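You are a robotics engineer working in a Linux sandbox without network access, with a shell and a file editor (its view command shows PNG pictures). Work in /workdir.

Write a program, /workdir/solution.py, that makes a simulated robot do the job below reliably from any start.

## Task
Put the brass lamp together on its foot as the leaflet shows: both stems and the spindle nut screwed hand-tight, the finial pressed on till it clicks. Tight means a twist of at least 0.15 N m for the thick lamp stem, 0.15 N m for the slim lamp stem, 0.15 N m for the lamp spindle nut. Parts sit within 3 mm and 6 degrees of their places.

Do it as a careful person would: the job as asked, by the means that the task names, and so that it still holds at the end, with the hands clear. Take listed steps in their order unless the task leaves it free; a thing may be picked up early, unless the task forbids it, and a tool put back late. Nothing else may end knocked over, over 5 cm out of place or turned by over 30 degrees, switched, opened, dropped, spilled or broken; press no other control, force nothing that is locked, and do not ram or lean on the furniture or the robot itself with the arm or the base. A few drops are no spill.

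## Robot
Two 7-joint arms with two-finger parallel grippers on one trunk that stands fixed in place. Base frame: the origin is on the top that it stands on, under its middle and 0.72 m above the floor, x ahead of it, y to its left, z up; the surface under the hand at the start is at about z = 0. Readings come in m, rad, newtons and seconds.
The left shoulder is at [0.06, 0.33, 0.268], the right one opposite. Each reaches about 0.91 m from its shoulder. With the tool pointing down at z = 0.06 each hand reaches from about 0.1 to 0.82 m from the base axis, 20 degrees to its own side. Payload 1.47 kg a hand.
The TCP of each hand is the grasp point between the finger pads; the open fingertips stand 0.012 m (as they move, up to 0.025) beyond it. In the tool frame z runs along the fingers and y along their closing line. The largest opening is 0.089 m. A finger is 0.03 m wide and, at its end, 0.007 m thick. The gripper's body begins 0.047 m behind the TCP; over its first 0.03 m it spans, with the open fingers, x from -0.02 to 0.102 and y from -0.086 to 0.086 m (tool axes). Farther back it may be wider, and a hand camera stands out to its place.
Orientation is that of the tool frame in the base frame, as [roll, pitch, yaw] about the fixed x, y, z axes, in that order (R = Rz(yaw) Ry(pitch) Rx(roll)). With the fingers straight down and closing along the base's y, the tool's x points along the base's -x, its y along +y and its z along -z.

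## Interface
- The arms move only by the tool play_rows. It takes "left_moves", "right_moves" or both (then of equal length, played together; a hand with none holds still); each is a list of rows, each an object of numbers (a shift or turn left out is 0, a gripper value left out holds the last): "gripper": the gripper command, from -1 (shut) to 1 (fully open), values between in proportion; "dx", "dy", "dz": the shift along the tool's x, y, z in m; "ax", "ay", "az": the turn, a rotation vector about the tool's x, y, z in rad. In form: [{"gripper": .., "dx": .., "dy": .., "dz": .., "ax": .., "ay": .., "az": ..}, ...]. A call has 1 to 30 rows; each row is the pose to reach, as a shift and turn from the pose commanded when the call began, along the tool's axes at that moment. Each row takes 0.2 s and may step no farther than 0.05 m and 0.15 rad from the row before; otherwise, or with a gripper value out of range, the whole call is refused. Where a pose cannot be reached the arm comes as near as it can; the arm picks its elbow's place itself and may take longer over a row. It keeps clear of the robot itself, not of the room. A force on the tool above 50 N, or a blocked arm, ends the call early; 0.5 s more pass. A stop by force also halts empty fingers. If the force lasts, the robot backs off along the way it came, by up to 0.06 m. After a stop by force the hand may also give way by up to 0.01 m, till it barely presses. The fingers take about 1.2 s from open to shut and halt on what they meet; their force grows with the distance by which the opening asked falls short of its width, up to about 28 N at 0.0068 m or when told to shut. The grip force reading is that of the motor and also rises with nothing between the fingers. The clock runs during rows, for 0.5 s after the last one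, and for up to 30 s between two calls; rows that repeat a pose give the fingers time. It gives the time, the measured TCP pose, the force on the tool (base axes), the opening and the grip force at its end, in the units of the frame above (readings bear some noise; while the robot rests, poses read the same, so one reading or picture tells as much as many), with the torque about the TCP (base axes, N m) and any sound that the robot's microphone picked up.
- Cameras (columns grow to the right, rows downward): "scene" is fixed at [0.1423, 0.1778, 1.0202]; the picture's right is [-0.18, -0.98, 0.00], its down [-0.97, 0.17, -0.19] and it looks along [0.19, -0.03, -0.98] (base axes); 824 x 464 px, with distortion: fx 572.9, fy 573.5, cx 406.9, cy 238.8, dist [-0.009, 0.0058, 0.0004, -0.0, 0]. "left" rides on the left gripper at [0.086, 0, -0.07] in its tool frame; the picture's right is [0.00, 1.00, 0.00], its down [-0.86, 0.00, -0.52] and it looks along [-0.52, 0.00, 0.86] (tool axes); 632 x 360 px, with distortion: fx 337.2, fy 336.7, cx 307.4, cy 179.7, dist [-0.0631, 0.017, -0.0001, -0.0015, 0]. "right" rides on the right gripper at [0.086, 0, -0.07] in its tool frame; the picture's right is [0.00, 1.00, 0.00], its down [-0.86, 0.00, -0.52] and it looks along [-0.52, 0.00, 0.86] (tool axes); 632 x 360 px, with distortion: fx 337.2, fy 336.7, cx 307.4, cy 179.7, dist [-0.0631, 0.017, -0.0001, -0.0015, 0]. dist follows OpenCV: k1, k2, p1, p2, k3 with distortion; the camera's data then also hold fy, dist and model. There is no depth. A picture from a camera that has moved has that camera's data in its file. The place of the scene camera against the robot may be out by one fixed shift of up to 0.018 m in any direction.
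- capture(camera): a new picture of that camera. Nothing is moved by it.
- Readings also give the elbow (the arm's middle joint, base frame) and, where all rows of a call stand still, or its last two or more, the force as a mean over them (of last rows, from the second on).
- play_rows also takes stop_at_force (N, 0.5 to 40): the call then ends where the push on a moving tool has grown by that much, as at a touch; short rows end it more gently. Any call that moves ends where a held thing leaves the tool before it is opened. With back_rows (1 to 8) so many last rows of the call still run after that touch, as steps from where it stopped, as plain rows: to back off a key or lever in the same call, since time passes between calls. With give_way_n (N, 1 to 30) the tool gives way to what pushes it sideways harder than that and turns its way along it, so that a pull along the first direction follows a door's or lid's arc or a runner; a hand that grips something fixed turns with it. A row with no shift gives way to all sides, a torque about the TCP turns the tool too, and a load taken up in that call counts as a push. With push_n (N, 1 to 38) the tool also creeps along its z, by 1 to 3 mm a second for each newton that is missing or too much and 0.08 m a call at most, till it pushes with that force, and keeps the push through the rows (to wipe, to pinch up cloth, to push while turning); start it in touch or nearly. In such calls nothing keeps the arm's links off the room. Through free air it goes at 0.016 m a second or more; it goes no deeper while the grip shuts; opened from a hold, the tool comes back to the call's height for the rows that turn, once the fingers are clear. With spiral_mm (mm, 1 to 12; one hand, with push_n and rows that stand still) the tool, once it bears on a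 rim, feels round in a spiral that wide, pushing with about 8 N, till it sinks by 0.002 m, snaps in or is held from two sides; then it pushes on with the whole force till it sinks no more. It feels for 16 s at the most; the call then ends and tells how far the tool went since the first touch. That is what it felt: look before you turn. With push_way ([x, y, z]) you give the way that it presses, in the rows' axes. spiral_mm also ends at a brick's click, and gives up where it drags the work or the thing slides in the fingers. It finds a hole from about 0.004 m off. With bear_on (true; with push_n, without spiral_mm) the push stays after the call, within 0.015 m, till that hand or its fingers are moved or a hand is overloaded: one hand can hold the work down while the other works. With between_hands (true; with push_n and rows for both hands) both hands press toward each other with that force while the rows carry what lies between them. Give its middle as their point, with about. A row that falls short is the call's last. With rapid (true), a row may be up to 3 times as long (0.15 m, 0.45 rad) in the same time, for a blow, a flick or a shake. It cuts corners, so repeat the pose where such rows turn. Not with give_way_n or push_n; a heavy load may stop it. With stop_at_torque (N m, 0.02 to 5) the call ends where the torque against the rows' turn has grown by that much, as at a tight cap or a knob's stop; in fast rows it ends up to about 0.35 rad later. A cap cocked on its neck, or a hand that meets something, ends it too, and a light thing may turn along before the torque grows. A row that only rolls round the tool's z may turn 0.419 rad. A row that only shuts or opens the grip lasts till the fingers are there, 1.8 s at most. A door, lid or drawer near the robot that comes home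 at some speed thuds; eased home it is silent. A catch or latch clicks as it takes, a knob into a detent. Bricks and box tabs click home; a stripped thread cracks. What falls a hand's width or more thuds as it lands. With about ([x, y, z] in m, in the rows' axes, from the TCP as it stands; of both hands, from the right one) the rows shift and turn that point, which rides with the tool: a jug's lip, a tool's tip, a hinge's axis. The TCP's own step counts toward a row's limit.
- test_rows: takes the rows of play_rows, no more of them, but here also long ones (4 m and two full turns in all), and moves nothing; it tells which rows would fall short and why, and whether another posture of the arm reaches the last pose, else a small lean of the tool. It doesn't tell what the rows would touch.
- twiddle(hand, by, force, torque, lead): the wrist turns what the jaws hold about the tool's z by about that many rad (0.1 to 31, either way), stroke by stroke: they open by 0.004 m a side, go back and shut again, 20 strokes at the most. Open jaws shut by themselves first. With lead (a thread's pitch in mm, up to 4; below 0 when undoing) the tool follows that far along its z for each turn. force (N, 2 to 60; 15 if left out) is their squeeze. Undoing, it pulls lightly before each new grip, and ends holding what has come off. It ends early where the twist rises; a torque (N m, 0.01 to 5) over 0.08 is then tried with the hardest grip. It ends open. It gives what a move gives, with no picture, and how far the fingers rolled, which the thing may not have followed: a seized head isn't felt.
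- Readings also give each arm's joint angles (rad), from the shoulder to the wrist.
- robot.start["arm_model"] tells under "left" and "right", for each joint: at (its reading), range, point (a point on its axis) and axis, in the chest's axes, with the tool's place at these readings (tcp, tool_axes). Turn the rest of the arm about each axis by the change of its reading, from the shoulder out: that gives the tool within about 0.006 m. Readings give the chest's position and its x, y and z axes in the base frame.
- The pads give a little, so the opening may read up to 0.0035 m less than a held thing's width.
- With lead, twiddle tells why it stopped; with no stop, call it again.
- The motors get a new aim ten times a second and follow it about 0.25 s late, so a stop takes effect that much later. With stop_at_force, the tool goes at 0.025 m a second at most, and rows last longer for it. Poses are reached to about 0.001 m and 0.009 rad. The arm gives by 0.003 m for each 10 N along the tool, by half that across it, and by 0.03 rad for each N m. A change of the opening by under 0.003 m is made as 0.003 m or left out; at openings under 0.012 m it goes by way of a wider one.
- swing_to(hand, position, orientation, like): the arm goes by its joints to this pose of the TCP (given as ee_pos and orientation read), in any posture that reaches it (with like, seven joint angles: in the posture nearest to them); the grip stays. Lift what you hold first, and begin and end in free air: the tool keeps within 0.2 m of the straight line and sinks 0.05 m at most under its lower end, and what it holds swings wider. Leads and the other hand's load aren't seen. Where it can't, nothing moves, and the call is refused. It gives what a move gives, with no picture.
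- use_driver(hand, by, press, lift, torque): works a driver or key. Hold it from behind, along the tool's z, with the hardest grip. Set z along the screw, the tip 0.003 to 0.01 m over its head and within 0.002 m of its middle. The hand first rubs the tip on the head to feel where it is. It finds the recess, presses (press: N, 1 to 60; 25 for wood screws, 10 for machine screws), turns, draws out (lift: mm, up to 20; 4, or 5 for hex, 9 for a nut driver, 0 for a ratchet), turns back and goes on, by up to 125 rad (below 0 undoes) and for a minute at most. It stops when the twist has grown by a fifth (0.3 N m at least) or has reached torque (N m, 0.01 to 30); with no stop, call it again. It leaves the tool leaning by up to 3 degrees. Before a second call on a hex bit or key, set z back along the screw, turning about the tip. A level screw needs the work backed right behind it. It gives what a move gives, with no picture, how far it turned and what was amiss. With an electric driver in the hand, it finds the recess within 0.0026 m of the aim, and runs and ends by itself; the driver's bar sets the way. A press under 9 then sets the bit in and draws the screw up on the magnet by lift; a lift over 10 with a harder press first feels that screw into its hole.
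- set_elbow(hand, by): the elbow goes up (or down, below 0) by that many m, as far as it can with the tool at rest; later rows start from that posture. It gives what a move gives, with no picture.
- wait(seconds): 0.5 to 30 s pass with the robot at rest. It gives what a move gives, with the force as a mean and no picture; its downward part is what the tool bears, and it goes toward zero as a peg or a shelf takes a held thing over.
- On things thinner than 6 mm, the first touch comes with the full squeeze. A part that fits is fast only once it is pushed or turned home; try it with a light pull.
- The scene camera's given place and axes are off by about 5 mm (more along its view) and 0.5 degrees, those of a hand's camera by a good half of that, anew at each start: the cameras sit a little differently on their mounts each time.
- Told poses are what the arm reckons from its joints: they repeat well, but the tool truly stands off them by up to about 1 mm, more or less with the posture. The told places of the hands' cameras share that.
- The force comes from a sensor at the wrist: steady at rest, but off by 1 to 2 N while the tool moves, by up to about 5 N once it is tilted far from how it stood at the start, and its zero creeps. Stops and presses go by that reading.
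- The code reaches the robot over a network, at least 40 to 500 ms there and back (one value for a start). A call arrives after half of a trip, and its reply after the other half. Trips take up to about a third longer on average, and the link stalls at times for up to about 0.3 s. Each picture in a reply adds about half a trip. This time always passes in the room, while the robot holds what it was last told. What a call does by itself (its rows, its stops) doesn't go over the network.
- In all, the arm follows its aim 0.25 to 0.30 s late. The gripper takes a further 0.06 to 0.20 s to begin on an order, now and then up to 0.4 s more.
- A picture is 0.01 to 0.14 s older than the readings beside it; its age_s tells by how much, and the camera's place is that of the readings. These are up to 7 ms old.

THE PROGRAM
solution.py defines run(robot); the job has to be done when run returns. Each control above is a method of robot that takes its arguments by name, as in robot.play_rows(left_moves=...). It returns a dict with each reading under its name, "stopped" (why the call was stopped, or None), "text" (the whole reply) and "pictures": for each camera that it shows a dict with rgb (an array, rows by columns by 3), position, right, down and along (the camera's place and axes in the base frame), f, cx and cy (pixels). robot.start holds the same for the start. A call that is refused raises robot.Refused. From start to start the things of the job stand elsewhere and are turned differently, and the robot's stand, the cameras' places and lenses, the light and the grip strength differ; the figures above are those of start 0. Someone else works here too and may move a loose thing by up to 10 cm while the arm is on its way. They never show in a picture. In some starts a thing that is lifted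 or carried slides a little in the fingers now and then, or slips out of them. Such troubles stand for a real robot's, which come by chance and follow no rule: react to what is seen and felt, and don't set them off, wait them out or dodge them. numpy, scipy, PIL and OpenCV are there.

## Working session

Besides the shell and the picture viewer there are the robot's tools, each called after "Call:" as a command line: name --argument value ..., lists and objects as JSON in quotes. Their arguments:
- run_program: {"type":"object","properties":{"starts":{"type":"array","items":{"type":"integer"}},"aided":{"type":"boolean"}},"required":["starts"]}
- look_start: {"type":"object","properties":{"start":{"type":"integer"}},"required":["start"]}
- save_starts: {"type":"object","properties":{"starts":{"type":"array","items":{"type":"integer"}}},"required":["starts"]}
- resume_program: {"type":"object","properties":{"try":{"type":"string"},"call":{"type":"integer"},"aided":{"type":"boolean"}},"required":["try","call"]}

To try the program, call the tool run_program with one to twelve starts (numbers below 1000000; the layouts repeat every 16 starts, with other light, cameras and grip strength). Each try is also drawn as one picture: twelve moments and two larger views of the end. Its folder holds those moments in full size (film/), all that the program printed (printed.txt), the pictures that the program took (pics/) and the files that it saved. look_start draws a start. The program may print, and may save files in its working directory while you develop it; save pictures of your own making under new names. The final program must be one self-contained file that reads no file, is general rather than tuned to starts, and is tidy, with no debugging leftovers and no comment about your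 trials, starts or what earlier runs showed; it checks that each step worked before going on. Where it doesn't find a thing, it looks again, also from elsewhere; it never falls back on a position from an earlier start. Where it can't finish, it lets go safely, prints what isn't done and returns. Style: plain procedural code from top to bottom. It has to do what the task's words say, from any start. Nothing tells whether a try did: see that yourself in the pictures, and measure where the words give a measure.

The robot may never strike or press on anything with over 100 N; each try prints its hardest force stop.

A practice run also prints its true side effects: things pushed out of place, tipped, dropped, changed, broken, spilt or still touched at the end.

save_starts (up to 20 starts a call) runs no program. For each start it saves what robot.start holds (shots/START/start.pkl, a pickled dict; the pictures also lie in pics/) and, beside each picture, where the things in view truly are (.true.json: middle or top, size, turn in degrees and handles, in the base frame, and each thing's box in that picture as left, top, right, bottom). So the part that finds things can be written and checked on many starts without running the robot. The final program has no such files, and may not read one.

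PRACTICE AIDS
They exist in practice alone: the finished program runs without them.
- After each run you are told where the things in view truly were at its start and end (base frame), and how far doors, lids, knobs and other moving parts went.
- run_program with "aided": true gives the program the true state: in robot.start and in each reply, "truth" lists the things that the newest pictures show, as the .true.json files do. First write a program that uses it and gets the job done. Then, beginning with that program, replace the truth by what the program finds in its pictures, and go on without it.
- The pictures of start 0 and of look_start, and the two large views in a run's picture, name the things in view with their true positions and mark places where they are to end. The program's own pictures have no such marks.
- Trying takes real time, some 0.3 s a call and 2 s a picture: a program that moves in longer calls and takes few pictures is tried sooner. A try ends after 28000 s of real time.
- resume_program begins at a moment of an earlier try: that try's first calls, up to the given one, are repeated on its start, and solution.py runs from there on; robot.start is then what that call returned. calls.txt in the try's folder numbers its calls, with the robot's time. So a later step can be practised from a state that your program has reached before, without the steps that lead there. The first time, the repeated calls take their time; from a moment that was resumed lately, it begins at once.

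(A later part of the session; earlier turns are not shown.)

Call:
resume_program --try "runs/011_start0" --call 99 --aided true

```text
start 0: the program ran to its end; ended at 366 s after 77 calls; force stops 0; side effects: none; picture: runs/012_start0/film.png
truly, at the start (base frame, m): lamp drip dish middle [0.405, 0.303, 0.016], turned -167.0 degrees; round lamp bead middle [0.209, 0.319, 0.019], turned -56.0 degrees; flat lamp collar middle [0.307, 0.335, 0.014], turned -90.0 degrees; spouted oil bowl middle [0.449, 0.091, 0.018], turned 143.0 degrees; thick lamp stem middle [0.305, 0.008, 0.025], turned 76.0 degrees; slim lamp stem middle [0.171, 0.146, 0.019], turned 81.0 degrees; lamp spindle nut middle [0.15, 0.228, 0.012], turned 136.0 degrees; pointed lamp finial middle [0.546, 0.328, 0.01], turned 56.0 degrees; mug middle [0.314, 0.532, 0.124], turned -114.0 degrees; mug middle [0.383, 0.525, 0.124], turned -128.0 degrees; tea cup middle [0.473, 0.531, 0.116], turned -97.0 degrees; paper napkin middle [0.325, 0.649, 0.092], its own corners [[0.257, 0.716, 0.117], [0.254, 0.581, 0.114], [0.404, 0.581, 0.088], [0.404, 0.717, 0.088]], 100% lying open; serving tray middle [0.45, 0.6, 0.1], turned -90.0 degrees; paper napkin middle [0.326, 0.649, 0.089], its own corners [[0.256, 0.716, 0.113], [0.254, 0.581, 0.111], [0.404, 0.581, 0.086], [0.404, 0.717, 0.086]], 100% lying open; paper napkin middle [0.325, 0.649, 0.088], its own corners [[0.256, 0.717, 0.112], [0.254, 0.581, 0.109], [0.404, 0.582, 0.085], [0.404, 0.718, 0.085]], 97% lying open; tea cup middle [0.547, 0.523, 0.116], turned -92.0 degrees
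truly, at the end (base frame, m): lamp drip dish middle [0.303, 0.174, 0.05], turned 172.0 degrees; round lamp bead middle [0.209, 0.319, 0.019], turned -56.0 degrees; flat lamp collar middle [0.302, 0.174, 0.111], turned -109.0 degrees; spouted oil bowl middle [0.451, 0.091, 0.018], turned 143.0 degrees; thick lamp stem middle [0.303, 0.174, 0.097], turned 70.0 degrees; slim lamp stem middle [0.171, 0.146, 0.019], turned 79.0 degrees; lamp spindle nut middle [0.15, 0.228, 0.012], turned 136.0 degrees; pointed lamp finial middle [0.546, 0.328, 0.01], turned 56.0 degrees; lamp foot middle [0.303, 0.174, 0.034], turned -91.0 degrees; blue polishing board middle [0.342, 0.175, 0.005], turned -90.0 degrees; saucer middle [0.275, -0.32, 0.009], turned -90.0 degrees; saucer middle [0.275, -0.155, 0.009], turned -90.0 degrees; milk jug middle [0.48, -0.25, 0.05], turned 60.0 degrees; teaspoon middle [0.38, -0.16, 0.007], turned 93.0 degrees; tea bag middle [0.382, -0.375, 0.004], turned 24.0 degrees; teaspoon middle [0.42, -0.16, 0.007], turned 86.0 degrees
[0.3071, 0.335, 0.1997] [-3.14, -0.002, -0.003] F [0.3, -0.4, 0.4] T [0.06, 0.05, 0.01] w 0.0721 0.1 q [-0.0, -0.8, -0.0, 2.8, -0.0, 1.2, -0.0]
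 348.2 l move       [0.3059, 0.335, 0.0703] [-3.14, 0.005, 0.005] F [0.7, -0.6, 0.8] T [0.1, 0.08, 0.02] w 0.0721 0.1 q [-0.0, -0.5, 0.0, 3.0, -0.0, 0.6, -0.0]
   truth flat lamp collar [0.307, 0.335, 0.014] -90.0 0 [0.009, 0.019]
 349.9 l move       [0.3061, 0.3346, 0.0333] [-3.141, 0.004, 0.005] F [0.6, -0.4, 0.7] T [0.06, 0.08, 0.0] w 0.0721 0.0 q [-0.0, -0.3, -0.0, 3.0, 0.0, 0.4, -0.0]
 351.9 l grip       [0.3067, 0.3342, 0.0333] [-3.142, 0.002, 0.003] F [0.8, -0.3, 0.7] T [0.1, 0.07, 0.0] w 0.052 16.7 q [-0.0, -0.3, -0.0, 3.0, 0.0, 0.4, -0.0]
 353.4 l grip       [0.3067, 0.3342, 0.0334] [-3.142, 0.002, 0.003] F [0.8, -0.2, 0.8] T [0.1, 0.09, 0.0] w 0.052 27.5 q [-0.0, -0.3, -0.0, 3.0, -0.0, 0.4, -0.0]
 355.6 l move       [0.3059, 0.3347, 0.1837] [-3.142, 0.004, 0.003] F [0.0, -0.5, -1.4] T [0.08, 0.0, 0.0] w 0.052 27.3 q [-0.0, -0.8, -0.0, 2.8, -0.0, 1.1, -0.0]
 356.7 l wait       [0.3061, 0.3347, 0.1834] [-3.142, 0.002, 0.003] F [-0.1, -0.5, -1.5] T [0.07, -0.02, 0.0] w 0.052 27.4 q [-0.0, -0.8, -0.0, 2.8, -0.0, 1.1, -0.0]
 359.2 l move       [0.3029, 0.1735, 0.1809] [3.14, 0.002, -0.344] F [0.0, -0.1, -1.3] T [0.02, 0.0, 0.0] w 0.052 27.4 q [0.3, -0.6, 0.3, 2.7, 0.2, 1.0, 0.1]
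   truth flat lamp collar [0.303, 0.173, 0.162] -110.0 0 [0.157, 0.167]
 360.3 l move       [0.3028, 0.1756, 0.1809] [3.142, 0.002, -0.349] F [0.1, -0.3, -1.3] T [0.04, 0.01, 0.01] w 0.052 28.2 q [0.3, -0.6, 0.3, 2.7, 0.2, 1.0, 0.1]
   truth flat lamp collar [0.303, 0.176, 0.161] -110.0 0 [0.156, 0.166]
 362.5 l touch      [0.3026, 0.1753, 0.1678] [3.142, 0.003, -0.349] F [0.2, -0.4, -1.2] T [0.06, 0.03, 0.0] w 0.052 27.4 q [0.3, -0.6, 0.3, 2.7, 0.2, 1.0, 0.1] stopped in row 7 (left hand): the force on the tool changed by as much as was asked; the commanded pose now lies on the row's line, as far along as the tool got
   truth flat lamp collar [0.303, 0.175, 0.149] -110.0 0 [0.143, 0.154]
   truth lamp foot [0.303, 0.174, 0.034] -91.0 0 [0.009, 0.058]
 364.1 l grip       [0.3027, 0.1752, 0.1679] [3.142, 0.002, -0.349] F [0.3, -0.5, 0.5] T [0.07, 0.04, 0.01] w 0.0665 0.1 q [0.3, -0.6, 0.3, 2.7, 0.2, 1.0, 0.1]
 365.4 l move       [0.3021, 0.1761, 0.2475] [3.142, 0.0, -0.347] F [0.2, -0.7, 0.3] T [0.11, 0.03, -0.01] w 0.0665 0.1 q [0.3, -0.7, 0.2, 2.6, 0.2, 1.3, 0.1]
   truth flat lamp collar [0.302, 0.174, 0.111] -109.0 0 [0.106, 0.116]
```

```bash
cd /workdir; d=$(ls -d runs/* | tail -1); cat $d/printed.txt | grep -v ' move ' | sed 's/T \[[^]]*\]//' | cut -c1-170 ; tail -1 $d/calls.txt
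```

```text
 259.8 l grip       [0.3034, 0.1745, 0.0981] [3.14, -0.007, -0.106] F [0.2, -0.5, 0.8]  w 0.0496 0.2 q [0.6, -0.4, -0.0, 2.9, -0.0, 0.7, 0.5]
   ik [ 0.32 -0.79  0.    2.49 -0.    1.45 -0.03] [0.]
 265.1 r swing      [0.2995, -0.2502, 0.3001] [-3.138, -0.002, 0.347] F [0.0, 0.2, 0.2]  w 0.0887 0.0 q [0.3, -0.8, 0.0, 2.5, 0.0, 1.5, -0.0]
   ik [ 0.55 -0.01  0.    2.14 -0.    1.01  0.03] [0.]
 266.8 l swing      [0.4494, 0.0907, 0.1999] [-3.138, 0.0, -0.524] F [0.2, -0.8, 0.3]  w 0.0496 0.0 q [0.6, -0.0, -0.0, 2.1, -0.0, 1.0, 0.0]
   truth spouted oil bowl [0.45, 0.091, 0.018] 143.0 0 [0.009, 0.027]
 270.6 l grip       [0.4483, 0.0911, 0.0698] [3.138, 0.002, -0.524] F [0.2, -0.4, 0.4]  w 0.0 21.7 q [0.6, 0.2, -0.0, 2.3, 0.0, 0.6, 0.0]
 274.7 l touch      [0.4497, 0.0903, 0.0388] [3.138, 0.002, -0.524] F [-0.3, -0.4, 0.9]  w 0.0 21.5 q [0.6, 0.3, -0.0, 2.3, 0.0, 0.6, 0.0] stopped in row 13 (left hand): 
 277.1 l grip       [0.4491, 0.0906, 0.0512] [3.138, 0.002, -0.524] F [0.1, -0.4, 0.3]  w 0.0299 0.0 q [0.6, 0.3, -0.0, 2.3, 0.0, 0.6, 0.0]
 280.7 l touch      [0.4501, 0.0912, 0.0411] [3.138, 0.002, -0.524] F [0.2, -0.6, 1.0]  w 0.0299 0.1 q [0.6, 0.3, -0.0, 2.3, 0.0, 0.6, 0.0] stopped in row 11 (left hand):
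 283.0 l grip       [0.4491, 0.0919, 0.0536] [3.138, 0.0, -0.524] F [0.2, -0.4, 0.5]  w 0.0328 0.1 q [0.6, 0.2, -0.0, 2.3, 0.0, 0.6, 0.0]
 286.6 l touch      [0.4498, 0.0914, 0.0417] [3.138, 0.002, -0.524] F [-0.4, -0.2, 0.9]  w 0.0328 0.1 q [0.6, 0.3, -0.0, 2.3, 0.0, 0.6, 0.0] stopped in row 11 (left hand)
 288.9 l grip       [0.4493, 0.0915, 0.0538] [3.138, 0.0, -0.524] F [-0.2, -0.4, 0.5]  w 0.036 0.0 q [0.6, 0.2, -0.0, 2.3, 0.0, 0.6, 0.0]
 292.2 l touch      [0.4498, 0.0911, 0.0427] [3.138, 0.0, -0.524] F [0.0, -0.5, 0.7]  w 0.036 0.0 q [0.6, 0.3, -0.0, 2.3, 0.0, 0.6, 0.0] stopped in row 9 (left hand): the
 294.5 l grip       [0.4499, 0.091, 0.0555] [3.138, 0.0, -0.524] F [0.0, -0.4, 0.5]  w 0.0399 0.1 q [0.6, 0.2, -0.0, 2.3, 0.0, 0.6, 0.0]
 297.9 l touch      [0.4502, 0.0905, 0.043] [3.138, 0.0, -0.524] F [-0.3, -0.7, 1.3]  w 0.0399 0.1 q [0.6, 0.3, 0.0, 2.3, 0.0, 0.6, 0.0] stopped in row 10 (left hand): th
 299.9 l grip       [0.4497, 0.0907, 0.0551] [3.138, 0.0, -0.524] F [0.2, -0.2, 0.5]  w 0.0328 0.0 q [0.5, 0.2, 0.0, 2.3, 0.0, 0.6, 0.0]
 304.1 l touch      [0.4503, 0.0907, 0.0409] [3.138, 0.0, -0.524] F [-0.6, -0.6, 1.7]  w 0.0328 0.0 q [0.5, 0.3, 0.0, 2.3, 0.0, 0.6, 0.0] stopped in row 18 (left hand): t
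 305.4 l grip       [0.4503, 0.0908, 0.0408] [3.138, 0.0, -0.524] F [0.0, -0.2, 0.7]  w 0.0228 0.1 q [0.5, 0.3, 0.0, 2.3, 0.0, 0.6, 0.0]
 306.4 l grip       [0.4503, 0.0908, 0.0407] [3.138, 0.0, -0.524] F [0.1, -0.3, 0.7]  w 0.0189 0.1 q [0.5, 0.3, 0.0, 2.3, 0.0, 0.6, 0.0]
 309.4 l wait       [0.4502, 0.0909, 0.0711] [3.138, 0.0, -0.524] F [0.0, -0.4, 0.5]  w 0.0189 0.1 q [0.5, 0.2, 0.0, 2.3, 0.0, 0.7, 0.0]
   truth spouted oil bowl [0.451, 0.091, 0.018] 143.0 0 [0.009, 0.027]
 312.8 l grip       [0.4501, 0.0909, 0.0417] [3.138, 0.002, -0.524] F [0.0, -0.2, 0.5]  w 0.034 0.1 q [0.5, 0.3, 0.0, 2.3, 0.0, 0.6, 0.0]
   truth round lamp bead [0.209, 0.319, 0.019] -56.0 0 [0.009, 0.029]
   ik [ 0.07 -1.34  0.    2.96 -0.    1.52  0.07] [0.]
 317.1 l swing      [0.209, 0.3193, 0.1994] [-3.142, -0.002, 0.0] F [0.4, -0.5, 0.5]  w 0.034 0.1 q [0.1, -1.3, 0.0, 3.0, 0.0, 1.5, 0.1]
 318.6 l grip       [0.2091, 0.3192, 0.1998] [3.142, -0.001, 0.0] F [0.3, -0.5, 0.2]  w 0.06 0.1 q [0.1, -1.3, 0.0, 3.0, 0.0, 1.5, 0.1]
   truth round lamp bead [0.209, 0.319, 0.019] -56.0 0 [0.009, 0.029]
 323.3 l grip       [0.2113, 0.3185, 0.0801] [-3.142, 0.009, -0.002] F [0.1, -0.7, 0.3]  w 0.036 0.1 q [0.9, -2.0, -1.2, 3.2, -1.2, 2.0, 0.9]
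 324.7 l grip       [0.2113, 0.3185, 0.08] [-3.142, 0.009, -0.002] F [0.1, -0.8, 0.5]  w 0.0 23.0 q [0.9, -2.0, -1.2, 3.2, -1.2, 2.0, 0.9]
 328.1 l wait       [0.2119, 0.3178, 0.2298] [-3.142, 0.009, -0.002] F [0.1, -0.5, 0.3]  w 0.0 22.6 q [1.2, -1.6, -0.5, 2.8, -0.6, 1.9, 1.0]
   truth round lamp bead [0.209, 0.319, 0.019] -56.0 0 [0.009, 0.029]
   truth round lamp bead [0.209, 0.319, 0.019] -56.0 0 [0.009, 0.029]
 338.1 l touch      [0.3974, 0.0306, 0.1085] [3.141, 0.004, -0.346] F [0.0, -0.1, 0.3]  w 0.0 22.6 q [2.5, -0.8, -1.6, 2.2, -1.0, 1.1, 1.1]
   truth round lamp bead [0.209, 0.319, 0.019] -56.0 0 [0.009, 0.029]
   truth lamp foot [0.303, 0.174, 0.034] -91.0 0 [0.009, 0.058]
 340.2 l grip       [0.3975, 0.0307, 0.1085] [3.141, 0.004, -0.346] F [0.1, 0.0, 0.5]  w 0.0547 0.1 q [2.5, -0.8, -1.6, 2.2, -1.0, 1.1, 1.1]
   truth round lamp bead [0.209, 0.319, 0.019] -56.0 0 [0.009, 0.029]
   truth flat lamp collar [0.307, 0.335, 0.014] -90.0 0 [0.009, 0.019]
   ik [-0.02 -0.8   0.    2.78 -0.    1.17 -0.02] [0.]
 345.4 l swing      [0.3071, 0.3351, 0.1997] [-3.14, -0.002, -0.003] F [0.4, -0.4, 0.4]  w 0.0547 0.0 q [-0.0, -0.8, -0.0, 2.8, -0.0, 1.2, -0.0]
 346.7 l grip       [0.3071, 0.335, 0.1997] [-3.14, -0.002, -0.003] F [0.3, -0.4, 0.4]  w 0.0721 0.1 q [-0.0, -0.8, -0.0, 2.8, -0.0, 1.2, -0.0]
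   truth flat lamp collar [0.307, 0.335, 0.014] -90.0 0 [0.009, 0.019]
 351.9 l grip       [0.3067, 0.3342, 0.0333] [-3.142, 0.002, 0.003] F [0.8, -0.3, 0.7]  w 0.052 16.7 q [-0.0, -0.3, -0.0, 3.0, 0.0, 0.4, -0.0]
 353.4 l grip       [0.3067, 0.3342, 0.0334] [-3.142, 0.002, 0.003] F [0.8, -0.2, 0.8]  w 0.052 27.5 q [-0.0, -0.3, -0.0, 3.0, -0.0, 0.4, -0.0]
 356.7 l wait       [0.3061, 0.3347, 0.1834] [-3.142, 0.002, 0.003] F [-0.1, -0.5, -1.5]  w 0.052 27.4 q [-0.0, -0.8, -0.0, 2.8, -0.0, 1.1, -0.0]
   truth flat lamp collar [0.303, 0.173, 0.162] -110.0 0 [0.157, 0.167]
   truth flat lamp collar [0.303, 0.176, 0.161] -110.0 0 [0.156, 0.166]
 362.5 l touch      [0.3026, 0.1753, 0.1678] [3.142, 0.003, -0.349] F [0.2, -0.4, -1.2]  w 0.052 27.4 q [0.3, -0.6, 0.3, 2.7, 0.2, 1.0, 0.1] stopped in row 7 (left hand):
   truth flat lamp collar [0.303, 0.175, 0.149] -110.0 0 [0.143, 0.154]
   truth lamp foot [0.303, 0.174, 0.034] -91.0 0 [0.009, 0.058]
 364.1 l grip       [0.3027, 0.1752, 0.1679] [3.142, 0.002, -0.349] F [0.3, -0.5, 0.5]  w 0.0665 0.1 q [0.3, -0.6, 0.3, 2.7, 0.2, 1.0, 0.1]
   truth flat lamp collar [0.302, 0.174, 0.111] -109.0 0 [0.106, 0.116]
176 365.6 s capture
```

```bash
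cd /workdir; ls; ls dev runs; cat dev/lib1.py; cat dev/kin.py; cat dev/zoom.py
```

```text
dev
pics
runs
shots
solution.py
start0
dev:
kin.py
lib0.py
lib1.py
zoom.py

runs:
002_start0
003_start0
004_start0
005_start0
006_start0
007_start0
008_start0
009_start0
010_start0
011_start0
012_start0
import numpy as np, cv2, pickle
from scipy.spatial.transform import Rotation as Rot
S = {}; AIM={}
DOWN = np.diag([-1.,1,-1])
def rz(a): return Rot.from_rotvec([0,0,a]).as_matrix()
def ry(a): return Rot.from_rotvec([0,a,0]).as_matrix()
def rx(a): return Rot.from_rotvec([a,0,0]).as_matrix()
def down(deg): return rz(np.radians(deg))@DOWN
def begin(robot):
    S['robot']=robot; S['last']=robot.start; S['shots']=[]; S['model']=robot.start.get('arm_model') or MODEL0; S['chest']=np.array([0,0,0.268])
    for h in ('left','right'): AIM[h]=pose(h)
def pose(h):
    r = S['last']
    return np.array(r[h+'_ee_pos']), Rot.from_euler('xyz', r[h+'_orientation']).as_matrix()
STD=('ee_pos','orientation','contact_force','wrist_torque','gripper_width','grasp_force','joint angles','elbow','time_s','chest','joints allow','mean force')
def show(h,tag=''):
    r=S['last']
    extra=[l for l in r['text'].split('\n') if not any(k in l.split(':')[0] for k in STD)]
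    print(f"{r['time_s']:6.1f} {h[0]} {tag:10s}",r[h+'_ee_pos'],r[h+'_orientation'],'F',r[h+'_contact_force'],'T',r[h+'_wrist_torque'],'w',r[h+'_gripper_width'],r[h+'_grasp_force'],'q',np.round(r[h+'_joint angles'],1).tolist(),*extra)
def row(p0,R0,p,R,g=None):
    d = R0.T@(p-p0); a = Rot.from_matrix(R0.T@R).as_rotvec()
    o = dict(dx=d[0],dy=d[1],dz=d[2],ax=a[0],ay=a[1],az=a[2])
    if g is not None: o['gripper']=g
    return {k:float(v) for k,v in o.items()}
def play(h,rows,tag='',**kw):
    r=S['last']=S['robot'].play_rows(**{h+'_moves':rows},**kw)
    AIM[h]=pose(h); show(h,tag)
    return r
def move(h,p,R=None,w=None,step=0.04,turn=0.13,hold=0,tag='move',**kw):
    p=np.array(p,float)
    if R is None: R=AIM[h][1]
    g=None if w is None else float(np.clip(w/0.0445-1,-1,1))
    while True:
        p0,R0=AIM[h]
        rv=Rot.from_matrix(R0.T@R).as_rotvec()
        n=max(1,int(np.ceil(max(np.linalg.norm(p-p0)/step,np.linalg.norm(rv)/turn))))
        m=min(n,30-hold)
        P=[(p0+(p-p0)*i/n,R0@Rot.from_rotvec(rv*i/n).as_matrix()) for i in range(1,m+1)]
        rows=[row(p0,R0,*x,g) for x in P]
        rows+=[rows[-1]]*hold
        r=play(h,rows,tag,**kw)
        p1,R1=pose(h)
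        if r['stopped'] or 'out of reach' in r['text'] or 'push_n' in kw: break
        AIM[h]=P[-1]
        if m==n: break
    return r
def shift(h,d,**kw): return move(h,AIM[h][0]+d,**kw)
def grip(h,w): return move(h,AIM[h][0],w=w,tag='grip')
def touch(h,d,f=3,step=0.002): return shift(h,d,step=step,stop_at_force=f,tag='touch')
def wait(h,s=0.5):
    S['last']=S['robot'].wait(seconds=s); show(h,'wait'); return S['last']
def look_pose(target,dist,yaw,elev):
    R=rz(np.radians(yaw))@ry(-np.radians(59-elev))@DOWN
    along=R@np.array([-0.517,0,0.856])
    cam=np.array(target)-dist*along
    return cam-R@np.array([0.086,0,-0.07]),R
def shot(c):
    r=S['robot'].capture(camera=c)
    S['shots'].append((c,r['pictures'][c],S['last'],r.get('truth')))
    pickle.dump(S['shots'],open('shots.pkl','wb'))
    return r
def truth(name,c='scene'):
    for t in shot(c).get('truth',[]):
        if name in t['name']:
            print('   truth',t['name'],t['centre'],t['yaw'],t['tilt'],t['foot_top_z'])
            return t
    print('   truth: not seen',name)
def reach(w): return 0.0251-0.055+np.sqrt(0.055**2-(w/2-0.008)**2)
def twid(h,**kw):
    S['last']=S['robot'].twiddle(hand=h,**kw); AIM[h]=pose(h); show(h,'twiddle')
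def resume(robot):
    robot.start.update(robot.wait(seconds=0.5)); begin(robot)
def turn_about(axis, angle):
    return Rot.from_rotvec(np.multiply.outer(angle, axis).reshape(-1,3)).as_matrix()
def arm_frames(hand, q):
    """Joint points, joint axes and tool pose for postures q (n x 7)."""
    m = S['model'][hand]
    q = np.atleast_2d(q)
    R = np.tile(np.eye(3), (len(q), 1, 1)); t = np.tile(S['chest'], (len(q), 1))
    points, axes = [], []
    for j in range(7):
        p, a = np.array(m['point'][j]), np.array(m['axis'][j]); a=a/np.linalg.norm(a)
        points.append(R @ p + t); axes.append(R @ a)
        R = R @ turn_about(a, q[:, j] - m['at'][j])
        t = points[-1] - R @ p
    return np.stack(points, 1), np.stack(axes, 1), R @ np.array(m['tcp']) + t, R @ np.array(m['tool_axes']).T
def solve_arm(hand, p, R, q3=0.0):
    p = np.atleast_2d(p); R = R.reshape(-1,3,3); n=len(p)
    m = S['model'][hand]; lo, hi = np.array(m['range']).T
    s = m['axis'][0][2]
    w = p - 0.25*R[:,:,2] - (S['chest']+m['point'][0])
    q = np.tile([0,0.2,0,1.9,0,1.3,0.], (n,1)); q[:,0]=s*np.arctan2(w[:,1],w[:,0]); q[:,2]=q3
    _,ax,_,R0 = arm_frames(hand,q)
    y=np.einsum('nij,ni->nj',R0,R[:,:,1])
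    q[:,6]=np.arctan2(-y[:,0],y[:,1])*np.sign(np.einsum('ni,ni->n',ax[:,6],R0[:,:,2]))
    for it in range(60):
        P,A,t,Rt = arm_frames(hand,q)
        e=np.hstack([p-t,0.3*Rot.from_matrix(R@Rt.transpose(0,2,1)).as_rotvec()])
        J=np.concatenate([np.cross(A,t[:,None]-P),0.3*A],2); J[:,2]=0
        d=np.einsum('nij,nj->ni',J,np.linalg.solve(J.transpose(0,2,1)@J+2e-4*np.eye(6),e[...,None])[...,0])
        q+=d/np.maximum(1,np.abs(d).max(1,keepdims=True)/0.3)
        q[:,6]=(q[:,6]+np.pi)%(2*np.pi)-np.pi
        q[:,:6]=np.clip(q[:,:6],lo[:6],hi[:6])
    return q,np.linalg.norm(e,axis=1)
def swing(h,p,R,q3=0.):
    q,e=solve_arm(h,np.array(p,float),R,q3)
    print('   ik',np.round(q[0],2),np.round(e,4))
    S['last']=S['robot'].swing_to(hand=h,position=[float(x) for x in p],orientation=Rot.from_matrix(R).as_euler('xyz').tolist(),like=q[0].tolist())
    AIM[h]=pose(h); show(h,'swing')
MODEL0= {'left': {'at': [-0.91141, -0.56235, 0.27576, 2.1567, 0.14608, 1.53065, 2.45707], 'range': [[-3.05433, 3.05433], [-2.02458, 2.05949], [-3.05433, 3.05433], [-0.05236, 3.15905], [-3.05433, 3.05433], [-1.65806, 3.10669], [-3.05433, 3.05433]], 'point': [[0.06, 0.33, 0.0], [0.06, 0.33, 0.0], [-0.0357, 0.2065, 0.2479], [0.0018, 0.2316, 0.2749], [0.2769, 0.4406, 0.3377], [0.2769, 0.4406, 0.3377], [0.3359, 0.4885, 0.2406]], 'axis': [[0.0, 0.0, -1.0], [-0.7904, 0.6126, 0.0], [0.3266, 0.4214, -0.846], [-0.6194, 0.7715, 0.1452], [-0.7755, -0.6301, 0.0403], [-0.6306, 0.7761, -0.0004], [0.0, 0.0005, 1.0]], 'slides': [False, False, False, False, False, False, False], 'tcp': [0.3359, 0.4884, 0.0908], 'tool_axes': [[-1.0, 0.0021, 0.0], [0.0021, 1.0, -0.0005], [0.0, -0.0005, -1.0]]}, 'right': {'at': [0.74944, 0.03927, 0.08744, 1.73695, -0.00349, 1.36397, -2.30471], 'range': [[-3.05433, 3.05433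], [-2.02458, 2.05949], [-3.05433, 3.05433], [-0.05236, 3.15905], [-3.05433, 3.05433], [-1.65806, 3.10669], [-3.05433, 3.05433]], 'point': [[0.06, -0.33, 0.0], [0.06, -0.33, 0.0], [0.0684, -0.3222, 0.2928], [0.1036, -0.2832, 0.2908], [0.3387, -0.0225, 0.2968], [0.3387, -0.0225, 0.2968], [0.3897, 0.0341, 0.2]], 'axis': [[0.0, 0.0, 1.0], [-0.6813, 0.732, 0.0], [0.0288, 0.0268, 0.9992], [-0.7425, 0.6698, 0.0034], [0.6552, 0.7274, -0.2038], [-0.743, 0.6693, 0.0001], [0.001, 0.0012, -1.0]], 'slides': [False, False, False, False, False, False, False], 'tcp': [0.3899, 0.0343, 0.0502], 'tool_axes': [[-1.0, -0.0007, -0.001], [-0.0007, 1.0, 0.0012], [0.001, 0.0012, -1.0]]}}
import cv2,numpy as np,pickle
def project(pic,P):
    P=np.asarray(P,float)
    A=np.array([pic['right'],pic['down'],pic['along']])
    q=(P-pic['position'])@A.T
    x=q[...,0]/q[...,2]; y=q[...,1]/q[...,2]
    k1,k2,p1,p2,k3=pic['dist']; r2=x*x+y*y
    s=1+k1*r2+k2*r2*r2+k3*r2**3
    xd=x*s+2*p1*x*y+p2*(r2+2*x*x); yd=y*s+p1*(r2+2*y*y)+2*p2*x*y
    return np.stack([pic['cx']+pic['f']*xd,pic['cy']+pic['fy']*yd],-1)
def rect(pic,c,u,v,hw,hh,ppm=8,grid=5):
    a=np.arange(-hw*ppm,hw*ppm)/ppm/1000; b=np.arange(-hh*ppm,hh*ppm)/ppm/1000
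    P=np.array(c)+a[None,:,None]*np.array(u)+b[:,None,None]*np.array(v)
    m=project(pic,P).astype(np.float32)
    im=cv2.remap(pic['rgb'][:,:,::-1],m[...,0],m[...,1],cv2.INTER_CUBIC)
    im=(255*(im/255.)**0.7).astype(np.uint8)
    ov=im.copy()
    for x in range(-(hw//grid)*grid,hw,grid):
        cv2.line(ov,((x+hw)*ppm,0),((x+hw)*ppm,2*hh*ppm),(255,255,255),1)
        if x%10==0: cv2.putText(im,str(x),((x+hw)*ppm,12),0,0.45,(0,255,255),1)
    for y in range(-(hh//grid)*grid,hh,grid):
        cv2.line(ov,(0,(y+hh)*ppm),(2*hw*ppm,(y+hh)*ppm),(255,255,255),1)
        if y%10==0: cv2.putText(im,str(y),(0,(y+hh)*ppm),0,0.45,(0,255,255),1)
    return cv2.addWeighted(im,0.75,ov,0.25,0)
if __name__=='__main__':
    o=pickle.load(open('runs/003_start0/close.pkl','rb'))
    def ax(yaw,tilt):
        y=np.radians(yaw-90);t=np.radians(tilt)
        return np.array([np.cos(y)*np.sin(t),np.sin(y)*np.sin(t),np.cos(t)]),np.array([-np.sin(y),np.cos(y),0])
    ims=[]
    for k,c,yaw,tilt in [(2,[0.305,0.008,0.025],76,90),(4,[0.171,0.146,0.019],81,76),(5,[0.15,0.228,0.012],136,90),(11,[0.546,0.328,0.01],56,115)]:
        u,v=ax(yaw,tilt)
        ims.append(rect(o[k][1],c,u,v,55,25))
    cv2.imwrite('pics/z.png',np.vstack([np.hstack(ims[:2]),np.hstack(ims[2:])]))
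```

View /workdir/start0/pics/000_scene.png

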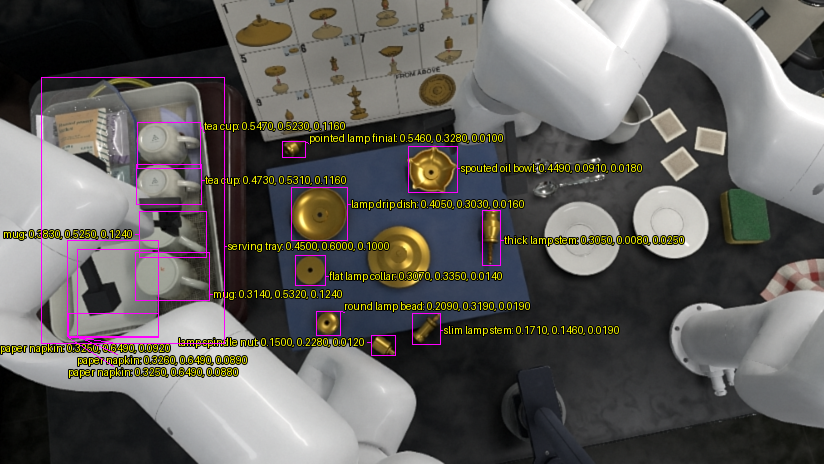

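```bash
cd /workdir; ls shots/0 shots/0/pics; python3 - <<'E'
import json,glob,pickle,numpy as np
for s in range(16):
    T={}
    for f in glob.glob(f'shots/{s}/**/*.true.json',recursive=True):
        d=json.load(open(f))
        for t in (d if isinstance(d,list) else d.get('things',d)):
            T[t['name']]=t
    if s==0: print(T['lamp drip dish'])
    print(s,end=': ')
    for n,t in T.items():
        if any(k in n for k in ('lamp','bowl')) and 'sugar' not in n and 'leaflet' not in n:
            print(n.replace('lamp ','').split()[-2][:5] if 'stem' in n else n.split()[-1], np.round(np.array(t['centre'])*1000).astype(int).tolist(), int(t.get('yaw',0)), int(t.get('tilt',0)),end=' | ')
    print()
E
```

```text
shots/0:
pics
start.pkl

shots/0/pics:
000_left.json
000_left.png
000_left.true.json
000_right.json
000_right.png
000_right.true.json
000_scene.json
000_scene.png
000_scene.true.json
{'name': 'lamp drip dish', 'centre': [0.405, 0.303, 0.016], 'size': [0.099, 0.099, 0.014], 'yaw': -167.0, 'tilt': 0, 'foot_top_z': [0.009, 0.023], 'box': [126, 83, 205, 157]}
0: dish [405, 303, 16] -167 0 | bead [209, 319, 19] -56 0 | collar [307, 335, 14] -90 0 | bowl [449, 91, 18] 143 0 | thick [305, 8, 25] 76 90 | slim [171, 146, 19] 81 76 | nut [150, 228, 12] 136 90 | finial [546, 328, 10] 56 115 | 
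1: dish [426, 320, 16] -90 0 | bead [174, 341, 19] -13 0 | collar [307, 335, 14] -90 0 | bowl [474, 89, 18] -113 0 | thick [212, 280, 25] 46 90 | slim [153, 112, 13] 84 90 | nut [237, 41, 22] -122 90 | finial [521, 188, 14] -115 90 | 
2: dish [460, 306, 16] 10 0 | bead [249, 275, 19] -109 0 | collar [346, 324, 14] -35 0 | bowl [437, 92, 18] -127 0 | thick [283, -9, 25] 140 90 | slim [171, -8, 19] 176 76 | nut [127, 158, 13] -84 90 | finial [392, 186, 22] -149 90 | 
3: dish [484, 377, 16] 10 0 | bead [189, 320, 19] 28 0 | collar [294, 358, 14] -153 0 | bowl [469, 51, 18] 10 0 | thick [342, 68, 25] -143 90 | slim [208, 91, 22] 135 90 | nut [172, 235, 22] -105 90 | finial [452, 278, 23] -15 90 | 
4: dish [427, 370, 16] -90 0 | bead [210, 399, 19] 66 0 | collar [328, 370, 14] 101 0 | bowl [458, 46, 18] 102 0 | thick [288, 127, 25] -28 90 | slim [181, 263, 22] 63 90 | nut [156, 40, 12] 170 90 | finial [538, 274, 10] -12 115 | 
5: dish [450, 362, 16] 47 0 | bead [190, 406, 19] 112 0 | collar [328, 357, 14] 144 0 | bowl [502, 128, 18] -7 0 | thick [444, 8, 22] -6 80 | slim [137, 237, 13] -138 90 | nut [174, 180, 21] 60 93 | finial [416, 257, 22] -144 90 | 
6: dish [463, 379, 16] -170 0 | bead [204, 405, 19] -123 0 | collar [292, 412, 14] 0 0 | bowl [481, 128, 18] 30 0 | thick [290, 22, 25] -147 90 | slim [214, 49, 22] -143 90 | nut [138, 162, 13] -153 90 | finial [367, 380, 23] 35 90 | 
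7: dish [374, 459, 16] -153 0 | bead [164, 422, 16] 103 37 | collar [259, 488, 14] -151 0 | bowl [481, 171, 18] 115 0 | thick [325, 173, 25] 128 90 | slim [138, 151, 13] -56 90 | nut [212, 148, 22] 4 90 | finial [413, 352, 23] -160 90 | 
8: dish [482, 350, 16] -123 0 | collar [289, 374, 14] 158 0 | bowl [481, 141, 18] 51 0 | thick [348, 127, 25] 25 90 | slim [247, 127, 22] 67 90 | nut [154, 186, 14] 176 116 | finial [555, 268, 10] -51 115 | 
9: dish [426, 370, 16] -90 0 | bead [232, 368, 19] 2 0 | collar [423, 218, 14] 81 0 | bowl [485, 47, 18] -140 0 | thick [289, 102, 25] 33 90 | slim [136, 208, 13] -92 90 | nut [173, 147, 22] -155 90 | finial [480, 274, 23] -11 90 | foot [302, 225, 34] -90 0 | 
10: dish [419, 312, 16] 73 0 | bead [233, 353, 19] -164 0 | collar [299, 273, 14] -96 0 | bowl [463, 2, 18] -15 0 | thick [203, 269, 25] 85 90 | slim [132, -80, 13] 49 91 | nut [192, 129, 22] 39 90 | finial [510, 336, 23] 4 90 | 
11: dish [460, 357, 16] -154 0 | bead [205, 409, 19] 67 0 | collar [283, 406, 14] -172 0 | bowl [456, 107, 18] -4 0 | thick [336, 79, 25] 104 90 | slim [159, 36, 16] 143 103 | nut [256, 130, 22] 157 90 | finial [478, 255, 22] -107 90 | 
12: dish [401, 370, 16] -20 0 | bead [206, 279, 19] -164 0 | collar [288, 388, 14] -90 0 | bowl [464, 89, 18] 149 0 | thick [211, 395, 25] -21 90 | slim [128, 214, 13] 73 90 | nut [180, 52, 22] -52 90 | finial [526, 218, 14] -123 90 | 
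13: dish [500, 317, 16] 89 0 | bead [194, 330, 19] -118 0 | collar [297, 286, 14] 52 0 | bowl [443, 94, 18] -166 0 | thick [348, -29, 25] -35 90 | slim [127, 157, 13] 12 90 | nut [197, 7, 22] 145 90 | finial [506, 228, 23] 128 90 | 
14: dish [466, 364, 16] 25 0 | bead [212, 338, 19] 134 0 | collar [319, 340, 14] -85 0 | bowl [384, 45, 18] 155 0 | thick [294, 33, 25] -88 90 | slim [161, 124, 16] -179 104 | nut [150, 255, 13] 53 90 | finial [506, 262, 23] -136 90 | 
15: dish [427, 470, 16] -90 0 | bead [175, 430, 19] -35 0 | collar [313, 470, 14] -100 0 | bowl [420, 165, 18] 101 0 | thick [306, 184, 25] 171 90 | slim [199, 270, 22] 157 90 | nut [190, 118, 22] 43 90 | finial [423, 340, 22] -124 90 | foot [302, 325, 34] -90 0 | 
```

```bash
cd /workdir; python3 - <<'E'
import cv2,numpy as np,glob
ims=[cv2.resize(cv2.imread(f'shots/{s}/pics/000_scene.png')[:, 100:700],None,fx=0.8,fy=0.8,interpolation=cv2.INTER_AREA) for s in range(16)]
cv2.imwrite('pics/all.png',np.vstack([np.hstack(ims[i:i+4]) for i in range(0,16,4)]))
E
```

```text
(no output)
```

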